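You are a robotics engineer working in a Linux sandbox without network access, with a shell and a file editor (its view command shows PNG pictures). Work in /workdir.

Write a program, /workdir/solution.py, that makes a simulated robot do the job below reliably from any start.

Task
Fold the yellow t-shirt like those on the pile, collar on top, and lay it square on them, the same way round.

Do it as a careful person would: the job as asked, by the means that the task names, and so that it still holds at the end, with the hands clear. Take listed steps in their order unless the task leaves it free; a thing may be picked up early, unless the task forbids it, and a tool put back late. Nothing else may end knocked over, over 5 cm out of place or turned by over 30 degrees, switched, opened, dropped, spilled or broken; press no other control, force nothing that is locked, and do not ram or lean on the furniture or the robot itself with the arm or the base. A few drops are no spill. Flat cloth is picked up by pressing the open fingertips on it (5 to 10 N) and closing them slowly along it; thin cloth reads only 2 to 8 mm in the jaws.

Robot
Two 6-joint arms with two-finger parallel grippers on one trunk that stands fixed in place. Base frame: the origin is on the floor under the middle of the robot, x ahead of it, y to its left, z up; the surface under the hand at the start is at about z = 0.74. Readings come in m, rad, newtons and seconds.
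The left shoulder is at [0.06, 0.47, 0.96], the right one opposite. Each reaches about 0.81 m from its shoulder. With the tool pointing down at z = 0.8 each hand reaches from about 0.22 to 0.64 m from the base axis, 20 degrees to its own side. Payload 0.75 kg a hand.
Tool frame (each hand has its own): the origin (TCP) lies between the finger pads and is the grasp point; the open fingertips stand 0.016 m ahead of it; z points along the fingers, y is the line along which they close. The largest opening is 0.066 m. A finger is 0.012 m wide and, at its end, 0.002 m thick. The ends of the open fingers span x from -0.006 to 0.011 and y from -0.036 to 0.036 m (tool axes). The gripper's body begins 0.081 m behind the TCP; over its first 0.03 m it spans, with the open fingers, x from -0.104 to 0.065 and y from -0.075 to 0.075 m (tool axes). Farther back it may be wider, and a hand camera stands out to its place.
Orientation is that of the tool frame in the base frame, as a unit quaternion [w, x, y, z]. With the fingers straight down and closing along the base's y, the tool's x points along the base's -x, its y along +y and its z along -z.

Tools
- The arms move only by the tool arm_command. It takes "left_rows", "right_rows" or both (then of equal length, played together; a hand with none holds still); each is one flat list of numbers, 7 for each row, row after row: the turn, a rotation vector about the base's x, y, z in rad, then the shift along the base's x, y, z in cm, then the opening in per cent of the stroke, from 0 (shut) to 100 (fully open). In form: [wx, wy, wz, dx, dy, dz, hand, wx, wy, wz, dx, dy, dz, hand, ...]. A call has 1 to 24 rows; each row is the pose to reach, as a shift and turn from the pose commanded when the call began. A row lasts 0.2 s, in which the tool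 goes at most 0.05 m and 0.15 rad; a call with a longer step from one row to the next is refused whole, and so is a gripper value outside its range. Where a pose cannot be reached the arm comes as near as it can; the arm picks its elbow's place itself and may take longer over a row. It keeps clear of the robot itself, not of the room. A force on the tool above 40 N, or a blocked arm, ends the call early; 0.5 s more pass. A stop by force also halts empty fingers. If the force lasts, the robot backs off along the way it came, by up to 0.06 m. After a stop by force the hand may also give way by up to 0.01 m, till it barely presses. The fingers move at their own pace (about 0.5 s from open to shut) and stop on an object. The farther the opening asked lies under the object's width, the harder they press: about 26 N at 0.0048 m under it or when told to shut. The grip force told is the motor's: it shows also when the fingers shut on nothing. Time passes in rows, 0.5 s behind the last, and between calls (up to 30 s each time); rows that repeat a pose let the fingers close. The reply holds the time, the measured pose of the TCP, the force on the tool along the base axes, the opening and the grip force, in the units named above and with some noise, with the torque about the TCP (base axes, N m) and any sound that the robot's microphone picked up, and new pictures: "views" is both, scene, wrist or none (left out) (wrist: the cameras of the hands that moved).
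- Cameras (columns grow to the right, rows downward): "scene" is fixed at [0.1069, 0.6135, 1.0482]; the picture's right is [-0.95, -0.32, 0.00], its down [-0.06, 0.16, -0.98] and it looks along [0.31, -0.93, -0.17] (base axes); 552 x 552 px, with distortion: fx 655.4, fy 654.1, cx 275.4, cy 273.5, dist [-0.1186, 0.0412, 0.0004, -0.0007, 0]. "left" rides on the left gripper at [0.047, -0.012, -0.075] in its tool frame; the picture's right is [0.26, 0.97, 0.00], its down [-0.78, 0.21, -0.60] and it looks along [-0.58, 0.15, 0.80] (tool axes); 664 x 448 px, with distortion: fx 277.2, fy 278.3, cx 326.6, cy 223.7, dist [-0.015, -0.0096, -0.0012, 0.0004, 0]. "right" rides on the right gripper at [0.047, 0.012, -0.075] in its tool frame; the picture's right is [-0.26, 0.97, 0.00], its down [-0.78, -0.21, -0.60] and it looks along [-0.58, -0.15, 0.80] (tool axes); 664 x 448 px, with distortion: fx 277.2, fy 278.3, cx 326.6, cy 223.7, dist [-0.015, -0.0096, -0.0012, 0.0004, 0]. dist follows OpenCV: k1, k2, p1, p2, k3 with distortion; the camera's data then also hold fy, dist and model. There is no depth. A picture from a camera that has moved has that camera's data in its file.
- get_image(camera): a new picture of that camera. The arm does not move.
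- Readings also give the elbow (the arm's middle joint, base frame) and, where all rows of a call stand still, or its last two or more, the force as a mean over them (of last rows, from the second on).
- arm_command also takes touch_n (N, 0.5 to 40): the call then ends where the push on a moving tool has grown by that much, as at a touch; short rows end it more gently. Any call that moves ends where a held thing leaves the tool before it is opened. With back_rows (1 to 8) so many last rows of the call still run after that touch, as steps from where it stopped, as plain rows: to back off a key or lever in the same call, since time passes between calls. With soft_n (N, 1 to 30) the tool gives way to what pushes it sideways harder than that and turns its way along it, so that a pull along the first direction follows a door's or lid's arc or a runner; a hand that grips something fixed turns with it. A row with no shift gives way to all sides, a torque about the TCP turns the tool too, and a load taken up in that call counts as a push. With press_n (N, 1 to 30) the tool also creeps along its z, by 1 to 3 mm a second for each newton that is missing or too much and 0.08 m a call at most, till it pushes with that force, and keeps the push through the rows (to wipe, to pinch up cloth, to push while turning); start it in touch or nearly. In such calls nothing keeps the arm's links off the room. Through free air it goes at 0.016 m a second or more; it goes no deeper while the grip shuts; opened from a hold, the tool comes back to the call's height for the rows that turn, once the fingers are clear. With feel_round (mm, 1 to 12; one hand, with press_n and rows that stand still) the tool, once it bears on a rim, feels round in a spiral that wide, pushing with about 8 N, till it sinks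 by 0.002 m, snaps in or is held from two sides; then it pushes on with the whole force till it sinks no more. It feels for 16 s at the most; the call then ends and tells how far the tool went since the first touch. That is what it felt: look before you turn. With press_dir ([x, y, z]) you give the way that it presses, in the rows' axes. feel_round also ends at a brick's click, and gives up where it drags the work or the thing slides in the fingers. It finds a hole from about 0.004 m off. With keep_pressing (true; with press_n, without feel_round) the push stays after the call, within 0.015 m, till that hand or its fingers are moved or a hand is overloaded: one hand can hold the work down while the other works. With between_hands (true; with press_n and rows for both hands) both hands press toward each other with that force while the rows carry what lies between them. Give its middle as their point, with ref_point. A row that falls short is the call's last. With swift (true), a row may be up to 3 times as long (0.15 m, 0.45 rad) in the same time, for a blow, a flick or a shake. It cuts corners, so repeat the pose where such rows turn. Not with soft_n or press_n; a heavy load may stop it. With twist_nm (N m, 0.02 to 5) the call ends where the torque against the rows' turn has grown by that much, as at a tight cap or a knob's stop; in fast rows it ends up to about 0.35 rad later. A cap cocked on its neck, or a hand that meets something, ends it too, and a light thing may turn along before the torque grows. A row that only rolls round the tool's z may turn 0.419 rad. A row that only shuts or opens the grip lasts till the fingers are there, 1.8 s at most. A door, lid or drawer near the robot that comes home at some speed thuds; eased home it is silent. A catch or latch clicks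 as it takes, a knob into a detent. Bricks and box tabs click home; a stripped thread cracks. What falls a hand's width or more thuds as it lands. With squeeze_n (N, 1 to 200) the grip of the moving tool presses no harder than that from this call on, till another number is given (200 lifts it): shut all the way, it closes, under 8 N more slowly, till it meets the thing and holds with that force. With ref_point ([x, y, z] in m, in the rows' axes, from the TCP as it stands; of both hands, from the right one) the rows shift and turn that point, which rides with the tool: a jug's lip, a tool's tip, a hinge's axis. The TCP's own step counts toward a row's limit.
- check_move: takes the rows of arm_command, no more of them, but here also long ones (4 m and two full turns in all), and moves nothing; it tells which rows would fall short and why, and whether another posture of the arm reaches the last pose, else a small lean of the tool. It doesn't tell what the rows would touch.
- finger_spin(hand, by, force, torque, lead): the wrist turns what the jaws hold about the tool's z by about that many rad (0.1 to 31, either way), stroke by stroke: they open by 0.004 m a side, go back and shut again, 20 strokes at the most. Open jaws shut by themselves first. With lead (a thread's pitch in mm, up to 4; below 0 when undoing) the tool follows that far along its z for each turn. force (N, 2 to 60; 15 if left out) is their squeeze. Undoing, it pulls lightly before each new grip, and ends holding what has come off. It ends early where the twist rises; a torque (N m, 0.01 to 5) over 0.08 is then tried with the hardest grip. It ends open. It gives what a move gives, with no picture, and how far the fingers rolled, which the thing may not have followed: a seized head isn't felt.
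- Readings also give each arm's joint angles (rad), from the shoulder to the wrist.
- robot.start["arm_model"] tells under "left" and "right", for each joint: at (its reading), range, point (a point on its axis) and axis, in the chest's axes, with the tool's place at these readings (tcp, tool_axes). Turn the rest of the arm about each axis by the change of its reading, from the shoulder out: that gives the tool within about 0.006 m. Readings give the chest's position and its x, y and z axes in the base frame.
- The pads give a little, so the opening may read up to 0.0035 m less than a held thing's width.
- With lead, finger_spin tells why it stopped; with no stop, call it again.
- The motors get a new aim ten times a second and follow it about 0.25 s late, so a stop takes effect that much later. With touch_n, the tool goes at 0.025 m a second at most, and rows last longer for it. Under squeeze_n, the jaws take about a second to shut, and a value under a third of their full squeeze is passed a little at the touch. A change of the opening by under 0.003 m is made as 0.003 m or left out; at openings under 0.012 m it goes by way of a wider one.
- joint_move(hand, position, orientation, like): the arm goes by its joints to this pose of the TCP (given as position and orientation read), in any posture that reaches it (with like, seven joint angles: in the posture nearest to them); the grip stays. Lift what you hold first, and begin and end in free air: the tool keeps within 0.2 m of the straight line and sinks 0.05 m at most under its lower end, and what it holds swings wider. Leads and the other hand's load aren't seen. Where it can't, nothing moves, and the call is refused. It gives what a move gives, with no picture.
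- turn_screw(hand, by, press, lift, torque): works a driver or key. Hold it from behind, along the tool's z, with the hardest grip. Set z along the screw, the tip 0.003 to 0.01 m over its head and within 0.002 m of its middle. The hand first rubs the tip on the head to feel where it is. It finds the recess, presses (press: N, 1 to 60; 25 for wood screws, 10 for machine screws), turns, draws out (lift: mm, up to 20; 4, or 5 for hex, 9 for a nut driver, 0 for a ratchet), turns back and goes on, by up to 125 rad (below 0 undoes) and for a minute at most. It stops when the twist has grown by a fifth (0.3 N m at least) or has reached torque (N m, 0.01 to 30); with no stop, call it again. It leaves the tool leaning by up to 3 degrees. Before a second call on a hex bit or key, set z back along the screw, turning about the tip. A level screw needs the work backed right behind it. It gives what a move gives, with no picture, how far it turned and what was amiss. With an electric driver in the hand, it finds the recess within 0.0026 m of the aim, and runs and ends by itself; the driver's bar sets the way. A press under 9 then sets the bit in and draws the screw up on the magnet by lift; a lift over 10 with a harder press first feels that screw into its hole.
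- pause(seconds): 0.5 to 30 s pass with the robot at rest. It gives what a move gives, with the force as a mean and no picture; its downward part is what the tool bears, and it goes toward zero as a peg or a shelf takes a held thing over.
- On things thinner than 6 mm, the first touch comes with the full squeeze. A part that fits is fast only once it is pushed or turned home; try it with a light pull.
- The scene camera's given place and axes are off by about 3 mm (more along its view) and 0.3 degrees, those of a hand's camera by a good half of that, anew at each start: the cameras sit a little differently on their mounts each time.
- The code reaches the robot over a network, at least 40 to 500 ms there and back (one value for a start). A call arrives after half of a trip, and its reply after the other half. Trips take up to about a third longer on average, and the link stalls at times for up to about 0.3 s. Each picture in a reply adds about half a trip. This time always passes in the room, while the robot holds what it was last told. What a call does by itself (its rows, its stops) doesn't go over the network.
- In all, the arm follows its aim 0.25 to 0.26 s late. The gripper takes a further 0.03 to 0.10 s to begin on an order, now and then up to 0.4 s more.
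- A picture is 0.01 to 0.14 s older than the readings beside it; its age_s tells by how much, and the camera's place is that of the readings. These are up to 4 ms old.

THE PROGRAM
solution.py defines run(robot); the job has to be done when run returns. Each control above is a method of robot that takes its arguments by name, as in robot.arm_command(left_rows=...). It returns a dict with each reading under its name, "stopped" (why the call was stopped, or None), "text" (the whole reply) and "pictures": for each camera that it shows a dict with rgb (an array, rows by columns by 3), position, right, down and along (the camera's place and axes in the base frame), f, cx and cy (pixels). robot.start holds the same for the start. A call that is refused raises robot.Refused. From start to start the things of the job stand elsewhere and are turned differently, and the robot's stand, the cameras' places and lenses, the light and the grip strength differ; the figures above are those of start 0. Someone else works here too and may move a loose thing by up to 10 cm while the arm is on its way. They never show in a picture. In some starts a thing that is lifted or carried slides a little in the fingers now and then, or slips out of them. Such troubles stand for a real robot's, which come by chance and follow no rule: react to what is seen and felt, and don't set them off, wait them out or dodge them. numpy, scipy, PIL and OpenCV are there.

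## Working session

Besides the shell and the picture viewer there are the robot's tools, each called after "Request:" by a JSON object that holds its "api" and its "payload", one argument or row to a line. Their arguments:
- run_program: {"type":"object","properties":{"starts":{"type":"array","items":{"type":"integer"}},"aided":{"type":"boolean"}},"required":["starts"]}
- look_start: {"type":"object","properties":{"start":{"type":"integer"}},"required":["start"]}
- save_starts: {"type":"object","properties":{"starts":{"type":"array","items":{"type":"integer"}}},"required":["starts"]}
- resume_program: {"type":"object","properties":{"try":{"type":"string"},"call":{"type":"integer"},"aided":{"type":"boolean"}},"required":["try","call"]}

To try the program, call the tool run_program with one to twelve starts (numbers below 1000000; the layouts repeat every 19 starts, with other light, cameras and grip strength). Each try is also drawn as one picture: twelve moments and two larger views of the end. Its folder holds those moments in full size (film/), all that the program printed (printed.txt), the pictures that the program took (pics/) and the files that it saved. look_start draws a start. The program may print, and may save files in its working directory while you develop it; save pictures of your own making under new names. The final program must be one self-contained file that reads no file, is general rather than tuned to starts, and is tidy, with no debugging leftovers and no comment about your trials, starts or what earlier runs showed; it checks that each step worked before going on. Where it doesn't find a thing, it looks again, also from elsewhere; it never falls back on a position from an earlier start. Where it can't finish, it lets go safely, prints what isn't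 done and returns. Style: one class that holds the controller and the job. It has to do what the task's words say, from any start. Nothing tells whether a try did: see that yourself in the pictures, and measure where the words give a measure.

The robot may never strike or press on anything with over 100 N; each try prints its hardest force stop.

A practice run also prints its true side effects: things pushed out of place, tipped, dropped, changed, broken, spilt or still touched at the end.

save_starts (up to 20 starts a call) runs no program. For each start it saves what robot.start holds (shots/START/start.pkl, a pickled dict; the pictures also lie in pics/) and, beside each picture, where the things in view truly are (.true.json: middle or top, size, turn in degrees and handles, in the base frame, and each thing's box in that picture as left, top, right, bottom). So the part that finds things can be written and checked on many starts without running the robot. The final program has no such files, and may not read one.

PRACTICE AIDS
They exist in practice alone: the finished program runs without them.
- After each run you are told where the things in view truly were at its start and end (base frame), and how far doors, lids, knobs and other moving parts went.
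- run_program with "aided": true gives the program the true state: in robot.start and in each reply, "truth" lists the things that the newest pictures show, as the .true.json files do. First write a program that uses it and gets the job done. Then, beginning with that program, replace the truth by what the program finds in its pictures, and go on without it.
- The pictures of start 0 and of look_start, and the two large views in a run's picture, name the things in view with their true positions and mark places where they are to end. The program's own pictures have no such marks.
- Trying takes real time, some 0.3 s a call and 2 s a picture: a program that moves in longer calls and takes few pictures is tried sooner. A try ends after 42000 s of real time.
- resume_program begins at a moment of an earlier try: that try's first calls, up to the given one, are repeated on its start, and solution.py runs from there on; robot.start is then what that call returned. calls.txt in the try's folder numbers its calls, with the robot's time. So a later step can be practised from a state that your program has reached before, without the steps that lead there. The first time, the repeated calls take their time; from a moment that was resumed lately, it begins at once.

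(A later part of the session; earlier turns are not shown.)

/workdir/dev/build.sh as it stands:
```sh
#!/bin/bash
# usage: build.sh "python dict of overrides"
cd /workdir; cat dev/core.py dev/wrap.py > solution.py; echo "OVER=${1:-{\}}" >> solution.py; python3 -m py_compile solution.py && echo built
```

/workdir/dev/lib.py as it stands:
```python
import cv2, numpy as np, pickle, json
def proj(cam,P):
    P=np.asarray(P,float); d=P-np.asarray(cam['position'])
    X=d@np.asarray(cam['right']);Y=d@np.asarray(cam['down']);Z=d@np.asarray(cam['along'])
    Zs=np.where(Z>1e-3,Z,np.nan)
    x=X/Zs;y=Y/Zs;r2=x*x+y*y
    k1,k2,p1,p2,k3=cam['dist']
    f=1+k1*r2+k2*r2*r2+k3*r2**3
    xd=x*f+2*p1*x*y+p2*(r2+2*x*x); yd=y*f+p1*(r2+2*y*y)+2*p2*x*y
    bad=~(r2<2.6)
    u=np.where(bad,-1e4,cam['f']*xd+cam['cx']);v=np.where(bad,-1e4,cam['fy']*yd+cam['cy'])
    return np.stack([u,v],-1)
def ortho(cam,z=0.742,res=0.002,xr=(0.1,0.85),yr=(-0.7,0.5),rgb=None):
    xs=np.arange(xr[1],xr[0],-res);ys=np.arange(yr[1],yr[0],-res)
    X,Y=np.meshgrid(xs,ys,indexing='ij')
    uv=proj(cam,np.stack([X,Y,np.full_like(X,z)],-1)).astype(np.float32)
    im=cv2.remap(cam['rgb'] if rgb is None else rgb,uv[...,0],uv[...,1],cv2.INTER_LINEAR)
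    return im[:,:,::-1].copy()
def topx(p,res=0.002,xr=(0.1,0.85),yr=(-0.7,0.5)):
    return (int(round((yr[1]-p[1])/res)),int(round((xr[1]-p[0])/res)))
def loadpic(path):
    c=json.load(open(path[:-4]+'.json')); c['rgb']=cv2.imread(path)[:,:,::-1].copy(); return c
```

Request:
{"api": "run_program", "payload": {
  "starts": [118,121,129,131,133,137,128,154,155,157,159,149],
  "aided": true
}}

```text
start 118: the program ran to its end; ended at 67 s after 29 calls; force stops 0; side effects: none; picture: runs/041_start118/film.png
truly, at the start (base frame, m): yellow t-shirt middle [0.428, -0.022, 0.742], its own corners (two of the hem, then the upper outer ends) [[0.197, -0.189, 0.742], [0.197, 0.144, 0.742], [0.543, 0.23, 0.743], [0.543, -0.274, 0.743]], the middle of its top edge [0.631, -0.022, 0.742], 100% lying open; folded yellow t-shirt middle [0.354, -0.459, 0.771], turned -87.0 degrees; folded yellow t-shirt middle [0.366, -0.465, 0.75], turned -90.0 degrees
truly, at the end (base frame, m): yellow t-shirt middle [0.497, -0.007, 0.748], its own corners (two of the hem, then the upper outer ends) [[0.278, -0.058, 0.759], [0.292, 0.041, 0.764], [0.599, -0.062, 0.76], [0.617, 0.036, 0.755]], the middle of its top edge [0.697, 0.006, 0.742], 54% lying open; folded yellow t-shirt middle [0.354, -0.459, 0.771], turned -87.0 degrees; folded yellow t-shirt middle [0.366, -0.465, 0.75], turned -90.0 degrees

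start 121: the program ran to its end; ended at 80 s after 29 calls; force stops 0; side effects: none; picture: runs/041_start121/film.png
truly, at the start (base frame, m): yellow t-shirt middle [0.428, -0.022, 0.742], its own corners (two of the hem, then the upper outer ends) [[0.197, -0.189, 0.742], [0.197, 0.144, 0.742], [0.543, 0.23, 0.743], [0.543, -0.274, 0.743]], the middle of its top edge [0.631, -0.022, 0.742], 100% lying open; folded yellow t-shirt middle [0.338, -0.36, 0.771], turned -90.0 degrees; folded yellow t-shirt middle [0.349, -0.369, 0.75], turned -93.0 degrees
truly, at the end (base frame, m): yellow t-shirt middle [0.5, -0.006, 0.747], its own corners (two of the hem, then the upper outer ends) [[0.288, -0.058, 0.762], [0.292, 0.044, 0.756], [0.606, -0.067, 0.762], [0.611, 0.055, 0.753]], the middle of its top edge [0.699, 0.008, 0.742], 53% lying open; folded yellow t-shirt middle [0.338, -0.36, 0.771], turned -90.0 degrees; folded yellow t-shirt middle [0.349, -0.369, 0.75], turned -93.0 degrees

start 129: the program ran to its end; ended at 76 s after 29 calls; force stops 0; side effects: none; picture: runs/041_start129/film.png
truly, at the start (base frame, m): yellow t-shirt middle [0.428, -0.022, 0.742], its own corners (two of the hem, then the upper outer ends) [[0.197, -0.189, 0.742], [0.197, 0.144, 0.742], [0.543, 0.23, 0.743], [0.543, -0.274, 0.743]], the middle of its top edge [0.631, -0.022, 0.742], 100% lying open; folded yellow t-shirt middle [0.374, -0.437, 0.771], turned -92.0 degrees; folded yellow t-shirt middle [0.384, -0.447, 0.75], turned -94.0 degrees
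truly, at the end (base frame, m): yellow t-shirt middle [0.484, 0.001, 0.747], its own corners (two of the hem, then the upper outer ends) [[0.269, -0.028, 0.759], [0.277, 0.057, 0.762], [0.591, -0.049, 0.769], [0.609, 0.058, 0.747]], the middle of its top edge [0.684, 0.004, 0.742], 52% lying open; folded yellow t-shirt middle [0.374, -0.437, 0.771], turned -92.0 degrees

start 131: the program ran to its end; ended at 68 s after 29 calls; force stops 0; side effects: none; picture: runs/041_start131/film.png
truly, at the start (base frame, m): yellow t-shirt middle [0.428, -0.022, 0.742], its own corners (two of the hem, then the upper outer ends) [[0.197, -0.189, 0.742], [0.197, 0.144, 0.742], [0.543, 0.23, 0.743], [0.543, -0.274, 0.743]], the middle of its top edge [0.631, -0.022, 0.742], 100% lying open; folded yellow t-shirt middle [0.417, -0.408, 0.771], turned -96.0 degrees; folded yellow t-shirt middle [0.426, -0.423, 0.75], turned -99.0 degrees
truly, at the end (base frame, m): yellow t-shirt middle [0.489, -0.004, 0.747], its own corners (two of the hem, then the upper outer ends) [[0.272, -0.041, 0.756], [0.287, 0.048, 0.769], [0.583, -0.06, 0.772], [0.609, 0.062, 0.751]], the middle of its top edge [0.69, 0.004, 0.742], 51% lying open; folded yellow t-shirt middle [0.417, -0.408, 0.771], turned -96.0 degrees

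start 133: the program ran to its end; ended at 69 s after 29 calls; force stops 0; side effects: none; picture: runs/041_start133/film.png
truly, at the start (base frame, m): yellow t-shirt middle [0.428, -0.022, 0.742], its own corners (two of the hem, then the upper outer ends) [[0.197, -0.189, 0.742], [0.197, 0.144, 0.742], [0.543, 0.23, 0.743], [0.543, -0.274, 0.743]], the middle of its top edge [0.631, -0.022, 0.742], 100% lying open; folded yellow t-shirt middle [0.365, -0.436, 0.771], turned -89.0 degrees; folded yellow t-shirt middle [0.376, -0.443, 0.75], turned -91.0 degrees
truly, at the end (base frame, m): yellow t-shirt middle [0.495, -0.007, 0.748], its own corners (two of the hem, then the upper outer ends) [[0.28, -0.051, 0.763], [0.294, 0.04, 0.766], [0.606, -0.07, 0.763], [0.601, 0.062, 0.753]], the middle of its top edge [0.693, 0.014, 0.742], 50% lying open; folded yellow t-shirt middle [0.365, -0.436, 0.771], turned -89.0 degrees; folded yellow t-shirt middle [0.376, -0.443, 0.75], turned -91.0 degrees

start 137: the program ran to its end; ended at 68 s after 29 calls; force stops 0; side effects: none; picture: runs/041_start137/film.png
truly, at the start (base frame, m): yellow t-shirt middle [0.428, -0.022, 0.742], its own corners (two of the hem, then the upper outer ends) [[0.197, -0.189, 0.742], [0.197, 0.144, 0.742], [0.543, 0.23, 0.743], [0.543, -0.274, 0.743]], the middle of its top edge [0.631, -0.022, 0.742], 100% lying open; folded yellow t-shirt middle [0.354, -0.459, 0.771], turned -87.0 degrees; folded yellow t-shirt middle [0.366, -0.465, 0.75], turned -90.0 degrees
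truly, at the end (base frame, m): yellow t-shirt middle [0.485, -0.01, 0.748], its own corners (two of the hem, then the upper outer ends) [[0.268, -0.041, 0.758], [0.271, 0.015, 0.766], [0.587, -0.071, 0.762], [0.623, 0.026, 0.754]], the middle of its top edge [0.685, 0.004, 0.742], 50% lying open; folded yellow t-shirt middle [0.354, -0.459, 0.771], turned -87.0 degrees

start 128: the program ran to its end; ended at 68 s after 29 calls; force stops 0; side effects: none; picture: runs/041_start128/film.png
truly, at the start (base frame, m): yellow t-shirt middle [0.428, -0.022, 0.742], its own corners (two of the hem, then the upper outer ends) [[0.197, -0.189, 0.742], [0.197, 0.144, 0.742], [0.543, 0.23, 0.743], [0.543, -0.274, 0.743]], the middle of its top edge [0.631, -0.022, 0.742], 100% lying open; folded yellow t-shirt middle [0.382, -0.425, 0.771], turned -73.0 degrees; folded yellow t-shirt middle [0.395, -0.425, 0.75], turned -75.0 degrees
truly, at the end (base frame, m): yellow t-shirt middle [0.489, -0.003, 0.748], its own corners (two of the hem, then the upper outer ends) [[0.274, -0.05, 0.762], [0.281, 0.04, 0.767], [0.613, -0.01, 0.768], [0.613, 0.055, 0.749]], the middle of its top edge [0.688, 0.003, 0.742], 52% lying open; folded yellow t-shirt middle [0.382, -0.425, 0.771], turned -73.0 degrees; folded yellow t-shirt middle [0.395, -0.425, 0.75], turned -75.0 degrees

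start 154: the program ran to its end; ended at 75 s after 29 calls; force stops 0; side effects: none; picture: runs/041_start154/film.png
truly, at the start (base frame, m): yellow t-shirt middle [0.428, -0.022, 0.742], its own corners (two of the hem, then the upper outer ends) [[0.197, -0.189, 0.742], [0.197, 0.144, 0.742], [0.543, 0.23, 0.743], [0.543, -0.274, 0.743]], the middle of its top edge [0.631, -0.022, 0.742], 100% lying open; folded yellow t-shirt middle [0.326, -0.366, 0.771], turned -85.0 degrees; folded yellow t-shirt middle [0.34, -0.37, 0.75], turned -88.0 degrees
truly, at the end (base frame, m): yellow t-shirt middle [0.501, -0.005, 0.747], its own corners (two of the hem, then the upper outer ends) [[0.297, -0.071, 0.773], [0.294, 0.038, 0.767], [0.603, -0.061, 0.769], [0.621, 0.043, 0.751]], the middle of its top edge [0.702, 0.007, 0.742], 53% lying open; folded yellow t-shirt middle [0.326, -0.366, 0.771], turned -85.0 degrees; folded yellow t-shirt middle [0.34, -0.37, 0.75], turned -88.0 degrees

start 155: the program ran to its end; ended at 67 s after 29 calls; force stops 0; side effects: none; picture: runs/041_start155/film.png
truly, at the start (base frame, m): yellow t-shirt middle [0.428, -0.022, 0.742], its own corners (two of the hem, then the upper outer ends) [[0.197, -0.189, 0.742], [0.197, 0.144, 0.742], [0.543, 0.23, 0.743], [0.543, -0.274, 0.743]], the middle of its top edge [0.631, -0.022, 0.742], 100% lying open; folded yellow t-shirt middle [0.39, -0.423, 0.771], turned -99.0 degrees; folded yellow t-shirt middle [0.398, -0.438, 0.75], turned -101.0 degrees
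truly, at the end (base frame, m): yellow t-shirt middle [0.495, -0.005, 0.748], its own corners (two of the hem, then the upper outer ends) [[0.287, -0.075, 0.763], [0.286, 0.026, 0.769], [0.614, -0.027, 0.77], [0.606, 0.057, 0.754]], the middle of its top edge [0.694, 0.001, 0.742], 53% lying open; folded yellow t-shirt middle [0.39, -0.423, 0.771], turned -99.0 degrees

start 157: the program ran to its end; ended at 73 s after 29 calls; force stops 0; side effects: none; picture: runs/041_start157/film.png
truly, at the start (base frame, m): yellow t-shirt middle [0.428, -0.022, 0.742], its own corners (two of the hem, then the upper outer ends) [[0.197, -0.189, 0.742], [0.197, 0.144, 0.742], [0.543, 0.23, 0.743], [0.543, -0.274, 0.743]], the middle of its top edge [0.631, -0.022, 0.742], 100% lying open; folded yellow t-shirt middle [0.359, -0.391, 0.771], turned -101.0 degrees; folded yellow t-shirt middle [0.367, -0.404, 0.75], turned -104.0 degrees
truly, at the end (base frame, m): yellow t-shirt middle [0.496, -0.005, 0.748], its own corners (two of the hem, then the upper outer ends) [[0.297, -0.063, 0.775], [0.292, 0.01, 0.771], [0.629, -0.014, 0.765], [0.607, 0.067, 0.751]], the middle of its top edge [0.696, 0.008, 0.742], 51% lying open; folded yellow t-shirt middle [0.359, -0.391, 0.771], turned -101.0 degrees; folded yellow t-shirt middle [0.367, -0.404, 0.75], turned -104.0 degrees

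start 159: the program ran to its end; ended at 70 s after 29 calls; force stops 0; side effects: none; picture: runs/041_start159/film.png
truly, at the start (base frame, m): yellow t-shirt middle [0.428, -0.022, 0.742], its own corners (two of the hem, then the upper outer ends) [[0.197, -0.189, 0.742], [0.197, 0.144, 0.742], [0.543, 0.23, 0.743], [0.543, -0.274, 0.743]], the middle of its top edge [0.631, -0.022, 0.742], 100% lying open; folded yellow t-shirt middle [0.338, -0.36, 0.771], turned -90.0 degrees; folded yellow t-shirt middle [0.349, -0.369, 0.75], turned -93.0 degrees
truly, at the end (base frame, m): yellow t-shirt middle [0.494, -0.006, 0.747], its own corners (two of the hem, then the upper outer ends) [[0.275, -0.06, 0.757], [0.281, 0.044, 0.757], [0.625, -0.01, 0.768], [0.605, 0.062, 0.748]], the middle of its top edge [0.693, 0.011, 0.742], 53% lying open; folded yellow t-shirt middle [0.338, -0.36, 0.771], turned -90.0 degrees; folded yellow t-shirt middle [0.349, -0.369, 0.75], turned -93.0 degrees

start 149: the program ran to its end; ended at 72 s after 29 calls; force stops 0; side effects: none; picture: runs/041_start149/film.png
truly, at the start (base frame, m): yellow t-shirt middle [0.428, -0.022, 0.742], its own corners (two of the hem, then the upper outer ends) [[0.197, -0.189, 0.742], [0.197, 0.144, 0.742], [0.543, 0.23, 0.743], [0.543, -0.274, 0.743]], the middle of its top edge [0.631, -0.022, 0.742], 100% lying open; folded yellow t-shirt middle [0.402, -0.404, 0.771], turned -93.0 degrees; folded yellow t-shirt middle [0.412, -0.415, 0.75], turned -95.0 degrees
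truly, at the end (base frame, m): yellow t-shirt middle [0.494, -0.006, 0.747], its own corners (two of the hem, then the upper outer ends) [[0.281, -0.074, 0.763], [0.284, 0.043, 0.755], [0.607, -0.061, 0.762], [0.583, 0.063, 0.757]], the middle of its top edge [0.695, 0.013, 0.742], 54% lying open; folded yellow t-shirt middle [0.402, -0.404, 0.771], turned -93.0 degrees; folded yellow t-shirt middle [0.412, -0.415, 0.75], turned -95.0 degrees
```

```bash
cd /workdir; OMP_NUM_THREADS=1 python3 dev/t18.py '041_*'; OMP_NUM_THREADS=1 python3 dev/cal_view.py '041_*' 400 side2:right:.25,.76,-.16,.16 /6
```

```text
041_start159 pile w 183 cuff [250 205 343 263] w [181 180 178 173 175 171 173] L [93 95 97 96] dent 3 -3 earL [2 0 2] earR [2 6 6] [0.0037,0.003]
041_start133 pile w 181 cuff [249 204 342 262] w [160 166 168 167 171 173 172] L [87 90 93 93] dent 6 -1 earL [3 3 3] earR [4 3 3] [0.0035,0.0027]
041_start154 pile w 184 cuff [249 203 341 262] w [185 184 183 178 175 179 181] L [94 93 91 90] dent -3 9 earL [2 3 3] earR [3 5 6] [0.0044,0.0034]
041_start121 pile w 183 cuff [249 205 343 263] w [183 185 182 177 179 179 178] L [94 93 93 92] dent -1 3 earL [1 2 4] earR [2 1 1] [0.0043,0.0034]
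041_start137 pile w 181 cuff [249 204 342 262] w [169 166 166 164 164 165 165] L [91 90 91 91] dent 1 1 earL [5 4 2] earR [2 0 0] [0.004,0.0037]
041_start128 pile w 185 cuff [249 204 343 263] w [182 176 172 169 167 171 175] L [96 97 97 97] dent 1 8 earL [5 3 4] earR [1 7 7] [0.0038,0.0032]
041_start118 pile w 181 cuff [250 205 343 263] w [186 183 183 174 173 175 172] L [93 91 94 93] dent 2 -3 earL [6 3 4] earR [2 2 3] [0.0046,0.0039]
041_start129 pile w 181 cuff [250 205 342 262] w [178 176 176 172 170 174 179] L [100 100 101 101] dent 1 9 earL [5 4 4] earR [1 7 6] [0.005,0.0034]
041_start149 pile w 179 cuff [250 204 342 262] w [194 188 179 172 170 168 166] L [92 92 93 93] dent 2 -6 earL [3 5 5] earR [2 2 2] [0.0048,0.0045]
041_start131 pile w 181 cuff [250 205 342 263] w [175 173 171 167 166 163 164] L [95 95 92 90] dent -5 3 earL [1 3 5] earR [ 6  9 10] [0.0045,0.0039]
041_start155 pile w 180 cuff [248 202 340 260] w [180 178 178 172 172 170 168] L [94 92 88 86] dent -5 3 earL [0 3 5] earR [4 3 4] [0.0042,0.003]
041_start157 pile w 181 cuff [249 205 342 263] w [168 171 172 171 173 172 171] L [93 92 91 90] dent -2 3 earL [2 3 7] earR [1 1 1] [0.0038,0.0042]
```

View /workdir/dev/s.png

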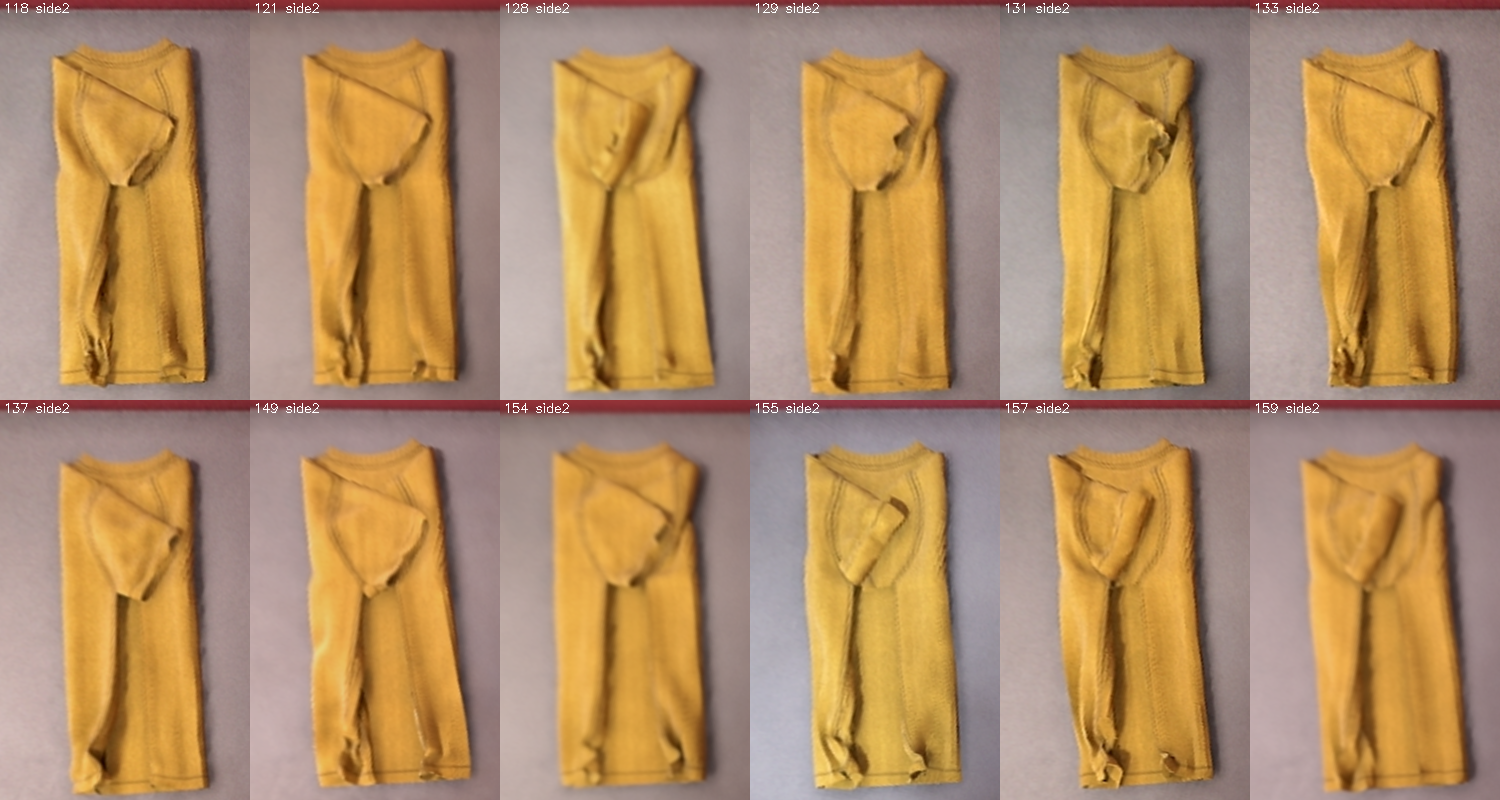

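```bash
cd /workdir; dev/build.sh "{'all':dict(stop='sides',rise1=0.9,du1=-0.009,rise2=0.98,frise=1.0)}"
```

```text
built
```

Request:
{"api": "run_program", "payload": {
  "starts": [118,145,129,131,133,151,128,154,155,157,159,149],
  "aided": true
}}

```text
start 118: the program ran to its end; ended at 64 s after 29 calls; force stops 0; side effects: none; picture: runs/042_start118/film.png
truly, at the start (base frame, m): yellow t-shirt middle [0.428, -0.022, 0.742], its own corners (two of the hem, then the upper outer ends) [[0.197, -0.189, 0.742], [0.197, 0.144, 0.742], [0.543, 0.23, 0.743], [0.543, -0.274, 0.743]], the middle of its top edge [0.631, -0.022, 0.742], 100% lying open; folded yellow t-shirt middle [0.354, -0.459, 0.771], turned -87.0 degrees; folded yellow t-shirt middle [0.366, -0.465, 0.75], turned -90.0 degrees
truly, at the end (base frame, m): yellow t-shirt middle [0.496, -0.008, 0.748], its own corners (two of the hem, then the upper outer ends) [[0.277, -0.07, 0.755], [0.286, 0.039, 0.76], [0.628, -0.019, 0.764], [0.601, 0.058, 0.752]], the middle of its top edge [0.695, 0.008, 0.742], 54% lying open; folded yellow t-shirt middle [0.354, -0.459, 0.771], turned -87.0 degrees; folded yellow t-shirt middle [0.366, -0.465, 0.75], turned -90.0 degrees

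start 145: the program ran to its end; ended at 69 s after 29 calls; force stops 0; side effects: none; picture: runs/042_start145/film.png
truly, at the start (base frame, m): yellow t-shirt middle [0.428, -0.022, 0.742], its own corners (two of the hem, then the upper outer ends) [[0.197, -0.189, 0.742], [0.197, 0.144, 0.742], [0.543, 0.23, 0.743], [0.543, -0.274, 0.743]], the middle of its top edge [0.631, -0.022, 0.742], 100% lying open; folded yellow t-shirt middle [0.408, -0.432, 0.771], turned -93.0 degrees; folded yellow t-shirt middle [0.418, -0.443, 0.75], turned -95.0 degrees
truly, at the end (base frame, m): yellow t-shirt middle [0.502, -0.01, 0.747], its own corners (two of the hem, then the upper outer ends) [[0.287, -0.076, 0.758], [0.289, 0.031, 0.762], [0.604, -0.071, 0.766], [0.603, 0.055, 0.752]], the middle of its top edge [0.704, 0.003, 0.742], 53% lying open; folded yellow t-shirt middle [0.408, -0.432, 0.771], turned -93.0 degrees

start 129: the program ran to its end; ended at 76 s after 29 calls; force stops 0; side effects: none; picture: runs/042_start129/film.png
truly, at the start (base frame, m): yellow t-shirt middle [0.428, -0.022, 0.742], its own corners (two of the hem, then the upper outer ends) [[0.197, -0.189, 0.742], [0.197, 0.144, 0.742], [0.543, 0.23, 0.743], [0.543, -0.274, 0.743]], the middle of its top edge [0.631, -0.022, 0.742], 100% lying open; folded yellow t-shirt middle [0.374, -0.437, 0.771], turned -92.0 degrees; folded yellow t-shirt middle [0.384, -0.447, 0.75], turned -94.0 degrees
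truly, at the end (base frame, m): yellow t-shirt middle [0.491, -0.004, 0.747], its own corners (two of the hem, then the upper outer ends) [[0.277, -0.075, 0.759], [0.278, 0.059, 0.754], [0.601, -0.052, 0.768], [0.599, 0.056, 0.751]], the middle of its top edge [0.693, 0.008, 0.742], 54% lying open; folded yellow t-shirt middle [0.374, -0.437, 0.771], turned -92.0 degrees

start 131: the program ran to its end; ended at 67 s after 29 calls; force stops 0; side effects: none; picture: runs/042_start131/film.png
truly, at the start (base frame, m): yellow t-shirt middle [0.428, -0.022, 0.742], its own corners (two of the hem, then the upper outer ends) [[0.197, -0.189, 0.742], [0.197, 0.144, 0.742], [0.543, 0.23, 0.743], [0.543, -0.274, 0.743]], the middle of its top edge [0.631, -0.022, 0.742], 100% lying open; folded yellow t-shirt middle [0.417, -0.408, 0.771], turned -96.0 degrees; folded yellow t-shirt middle [0.426, -0.423, 0.75], turned -99.0 degrees
truly, at the end (base frame, m): yellow t-shirt middle [0.487, -0.006, 0.748], its own corners (two of the hem, then the upper outer ends) [[0.271, -0.067, 0.763], [0.289, 0.037, 0.769], [0.593, -0.015, 0.783], [0.597, 0.058, 0.749]], the middle of its top edge [0.688, 0.004, 0.742], 53% lying open; folded yellow t-shirt middle [0.417, -0.408, 0.771], turned -96.0 degrees

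start 133: the program ran to its end; ended at 68 s after 29 calls; force stops 0; side effects: none; picture: runs/042_start133/film.png
truly, at the start (base frame, m): yellow t-shirt middle [0.428, -0.022, 0.742], its own corners (two of the hem, then the upper outer ends) [[0.197, -0.189, 0.742], [0.197, 0.144, 0.742], [0.543, 0.23, 0.743], [0.543, -0.274, 0.743]], the middle of its top edge [0.631, -0.022, 0.742], 100% lying open; folded yellow t-shirt middle [0.365, -0.436, 0.771], turned -89.0 degrees; folded yellow t-shirt middle [0.376, -0.443, 0.75], turned -91.0 degrees
truly, at the end (base frame, m): yellow t-shirt middle [0.49, -0.011, 0.748], its own corners (two of the hem, then the upper outer ends) [[0.286, -0.09, 0.776], [0.282, 0.006, 0.764], [0.599, -0.069, 0.76], [0.618, 0.013, 0.754]], the middle of its top edge [0.689, 0.006, 0.742], 51% lying open; folded yellow t-shirt middle [0.365, -0.436, 0.771], turned -89.0 degrees; folded yellow t-shirt middle [0.376, -0.443, 0.75], turned -91.0 degrees

start 151: the program ran to its end; ended at 73 s after 29 calls; force stops 0; side effects: none; picture: runs/042_start151/film.png
truly, at the start (base frame, m): yellow t-shirt middle [0.428, -0.022, 0.742], its own corners (two of the hem, then the upper outer ends) [[0.197, -0.189, 0.742], [0.197, 0.144, 0.742], [0.543, 0.23, 0.743], [0.543, -0.274, 0.743]], the middle of its top edge [0.631, -0.022, 0.742], 100% lying open; folded yellow t-shirt middle [0.396, -0.398, 0.771], turned -91.0 degrees; folded yellow t-shirt middle [0.407, -0.407, 0.75], turned -93.0 degrees
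truly, at the end (base frame, m): yellow t-shirt middle [0.493, -0.009, 0.747], its own corners (two of the hem, then the upper outer ends) [[0.279, -0.074, 0.752], [0.275, 0.013, 0.758], [0.602, -0.069, 0.762], [0.596, 0.058, 0.75]], the middle of its top edge [0.695, 0.004, 0.742], 54% lying open; folded yellow t-shirt middle [0.396, -0.398, 0.771], turned -91.0 degrees; folded yellow t-shirt middle [0.407, -0.407, 0.75], turned -93.0 degrees

start 128: the program ran to its end; ended at 68 s after 29 calls; force stops 0; side effects: none; picture: runs/042_start128/film.png
truly, at the start (base frame, m): yellow t-shirt middle [0.428, -0.022, 0.742], its own corners (two of the hem, then the upper outer ends) [[0.197, -0.189, 0.742], [0.197, 0.144, 0.742], [0.543, 0.23, 0.743], [0.543, -0.274, 0.743]], the middle of its top edge [0.631, -0.022, 0.742], 100% lying open; folded yellow t-shirt middle [0.382, -0.425, 0.771], turned -73.0 degrees; folded yellow t-shirt middle [0.395, -0.425, 0.75], turned -75.0 degrees
truly, at the end (base frame, m): yellow t-shirt middle [0.484, 0.001, 0.748], its own corners (two of the hem, then the upper outer ends) [[0.277, -0.035, 0.764], [0.272, 0.059, 0.763], [0.618, 0.004, 0.765], [0.604, 0.061, 0.749]], the middle of its top edge [0.685, 0.002, 0.742], 51% lying open; folded yellow t-shirt middle [0.382, -0.425, 0.771], turned -73.0 degrees; folded yellow t-shirt middle [0.395, -0.425, 0.75], turned -75.0 degrees

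start 154: the program ran to its end; ended at 76 s after 29 calls; force stops 0; side effects: none; picture: runs/042_start154/film.png
truly, at the start (base frame, m): yellow t-shirt middle [0.428, -0.022, 0.742], its own corners (two of the hem, then the upper outer ends) [[0.197, -0.189, 0.742], [0.197, 0.144, 0.742], [0.543, 0.23, 0.743], [0.543, -0.274, 0.743]], the middle of its top edge [0.631, -0.022, 0.742], 100% lying open; folded yellow t-shirt middle [0.326, -0.366, 0.771], turned -85.0 degrees; folded yellow t-shirt middle [0.34, -0.37, 0.75], turned -88.0 degrees
truly, at the end (base frame, m): yellow t-shirt middle [0.5, -0.007, 0.747], its own corners (two of the hem, then the upper outer ends) [[0.285, -0.064, 0.75], [0.291, 0.03, 0.767], [0.612, -0.06, 0.763], [0.607, 0.054, 0.748]], the middle of its top edge [0.7, 0.0, 0.742], 53% lying open; folded yellow t-shirt middle [0.326, -0.366, 0.771], turned -85.0 degrees; folded yellow t-shirt middle [0.34, -0.37, 0.75], turned -88.0 degrees

start 155: the program ran to its end; ended at 66 s after 29 calls; force stops 0; side effects: none; picture: runs/042_start155/film.png
truly, at the start (base frame, m): yellow t-shirt middle [0.428, -0.022, 0.742], its own corners (two of the hem, then the upper outer ends) [[0.197, -0.189, 0.742], [0.197, 0.144, 0.742], [0.543, 0.23, 0.743], [0.543, -0.274, 0.743]], the middle of its top edge [0.631, -0.022, 0.742], 100% lying open; folded yellow t-shirt middle [0.39, -0.423, 0.771], turned -99.0 degrees; folded yellow t-shirt middle [0.398, -0.438, 0.75], turned -101.0 degrees
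truly, at the end (base frame, m): yellow t-shirt middle [0.492, -0.009, 0.748], its own corners (two of the hem, then the upper outer ends) [[0.29, -0.09, 0.764], [0.285, 0.016, 0.765], [0.618, -0.031, 0.758], [0.601, 0.048, 0.753]], the middle of its top edge [0.692, 0.0, 0.742], 52% lying open; folded yellow t-shirt middle [0.39, -0.423, 0.771], turned -99.0 degrees

start 157: the program ran to its end; ended at 74 s after 29 calls; force stops 0; side effects: none; picture: runs/042_start157/film.png
truly, at the start (base frame, m): yellow t-shirt middle [0.428, -0.022, 0.742], its own corners (two of the hem, then the upper outer ends) [[0.197, -0.189, 0.742], [0.197, 0.144, 0.742], [0.543, 0.23, 0.743], [0.543, -0.274, 0.743]], the middle of its top edge [0.631, -0.022, 0.742], 100% lying open; folded yellow t-shirt middle [0.359, -0.391, 0.771], turned -101.0 degrees; folded yellow t-shirt middle [0.367, -0.404, 0.75], turned -104.0 degrees
truly, at the end (base frame, m): yellow t-shirt middle [0.496, -0.008, 0.747], its own corners (two of the hem, then the upper outer ends) [[0.284, -0.065, 0.759], [0.278, 0.012, 0.763], [0.629, -0.005, 0.767], [0.595, 0.059, 0.751]], the middle of its top edge [0.697, 0.007, 0.742], 53% lying open; folded yellow t-shirt middle [0.359, -0.391, 0.771], turned -101.0 degrees; folded yellow t-shirt middle [0.367, -0.404, 0.75], turned -104.0 degrees

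start 159: the program ran to its end; ended at 69 s after 29 calls; force stops 0; side effects: none; picture: runs/042_start159/film.png
truly, at the start (base frame, m): yellow t-shirt middle [0.428, -0.022, 0.742], its own corners (two of the hem, then the upper outer ends) [[0.197, -0.189, 0.742], [0.197, 0.144, 0.742], [0.543, 0.23, 0.743], [0.543, -0.274, 0.743]], the middle of its top edge [0.631, -0.022, 0.742], 100% lying open; folded yellow t-shirt middle [0.338, -0.36, 0.771], turned -90.0 degrees; folded yellow t-shirt middle [0.349, -0.369, 0.75], turned -93.0 degrees
truly, at the end (base frame, m): yellow t-shirt middle [0.493, -0.005, 0.747], its own corners (two of the hem, then the upper outer ends) [[0.279, -0.069, 0.762], [0.285, 0.053, 0.758], [0.603, -0.056, 0.765], [0.6, 0.06, 0.75]], the middle of its top edge [0.694, 0.008, 0.742], 55% lying open; folded yellow t-shirt middle [0.338, -0.36, 0.771], turned -90.0 degrees; folded yellow t-shirt middle [0.349, -0.369, 0.75], turned -93.0 degrees

start 149: the program ran to its end; ended at 71 s after 29 calls; force stops 0; side effects: none; picture: runs/042_start149/film.png
truly, at the start (base frame, m): yellow t-shirt middle [0.428, -0.022, 0.742], its own corners (two of the hem, then the upper outer ends) [[0.197, -0.189, 0.742], [0.197, 0.144, 0.742], [0.543, 0.23, 0.743], [0.543, -0.274, 0.743]], the middle of its top edge [0.631, -0.022, 0.742], 100% lying open; folded yellow t-shirt middle [0.402, -0.404, 0.771], turned -93.0 degrees; folded yellow t-shirt middle [0.412, -0.415, 0.75], turned -95.0 degrees
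truly, at the end (base frame, m): yellow t-shirt middle [0.493, 0.002, 0.747], its own corners (two of the hem, then the upper outer ends) [[0.276, -0.037, 0.768], [0.289, 0.061, 0.759], [0.595, -0.058, 0.762], [0.599, 0.066, 0.746]], the middle of its top edge [0.694, 0.001, 0.742], 53% lying open; folded yellow t-shirt middle [0.402, -0.404, 0.771], turned -93.0 degrees
```

```bash
cd /workdir; OMP_NUM_THREADS=1 python3 dev/t18.py '042_*'; OMP_NUM_THREADS=1 python3 dev/cal_view.py '042_*' 400 side2:right:.25,.76,-.16,.16 /6
```

```text
042_start157 pile w 183 cuff [249 205 342 263] w [187 185 179 174 173 171 168] L [92 90 89 87] dent -3 -1 earL [3 3 3] earR [2 2 1] [0.0046,0.0028]
042_start154 pile w 183 cuff [248 204 342 262] w [184 179 180 175 175 176 179] L [94 94 95 95] dent 2 3 earL [4 3 4] earR [4 7 3] [0.0052,0.0031]
042_start151 pile w 183 cuff [248 204 342 262] w [187 180 176 174 174 174 172] L [93 92 92 91] dent -1 -1 earL [4 4 5] earR [3 3 3] [0.0038,0.0036]
042_start133 pile w 181 cuff [249 204 342 262] w [174 175 169 167 169 172 170] L [87 90 92 92] dent 4 -1 earL [4 3 5] earR [4 3 4] [0.0043,0.0027]
042_start118 pile w 181 cuff [250 205 343 263] w [184 184 179 175 174 173 172] L [92 92 91 90] dent -2 -1 earL [-1  2  5] earR [3 6 4] [0.0035,0.0039]
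042_start128 pile w 185 cuff [249 205 343 263] w [185 178 173 167 166 166 172] L [ 98  98 100  99] dent 2 5 earL [7 4 5] earR [1 7 8] [0.0034,0.0032]
042_start145 pile w 180 cuff [249 205 343 263] w [184 182 178 175 174 171 169] L [91 89 87 84] dent -5 1 earL [5 5 2] earR [4 3 5] [0.0043,0.0036]
042_start149 pile w 179 cuff [249 204 342 262] w [187 179 176 174 173 172 169] L [97 94 92 88] dent -6 3 earL [4 3 5] earR [4 3 2] [0.0038,0.0042]
042_start159 pile w 183 cuff [249 205 343 263] w [197 188 180 177 177 171 173] L [95 97 98 97] dent 2 -4 earL [2 3 6] earR [2 7 7] [0.0035,0.0032]
042_start129 pile w 181 cuff [250 205 342 262] w [188 188 182 176 170 167 170] L [96 95 96 96] dent 0 0 earL [4 6 7] earR [ 3 10 11] [0.0053,0.0034]
042_start155 pile w 180 cuff [248 203 340 260] w [179 181 174 170 163 175 181] L [89 85 96 97] dent 12 5 earL [ 5 14 15] earR [6 8 5] [0.0038,0.0038]
042_start131 pile w 181 cuff [249 205 342 263] w [183 184 181 171 167 158 163] L [92 89 83 85] dent -4 0 earL [ 3 23 32] earR [ 5 10  7] [0.0048,0.0025]
```

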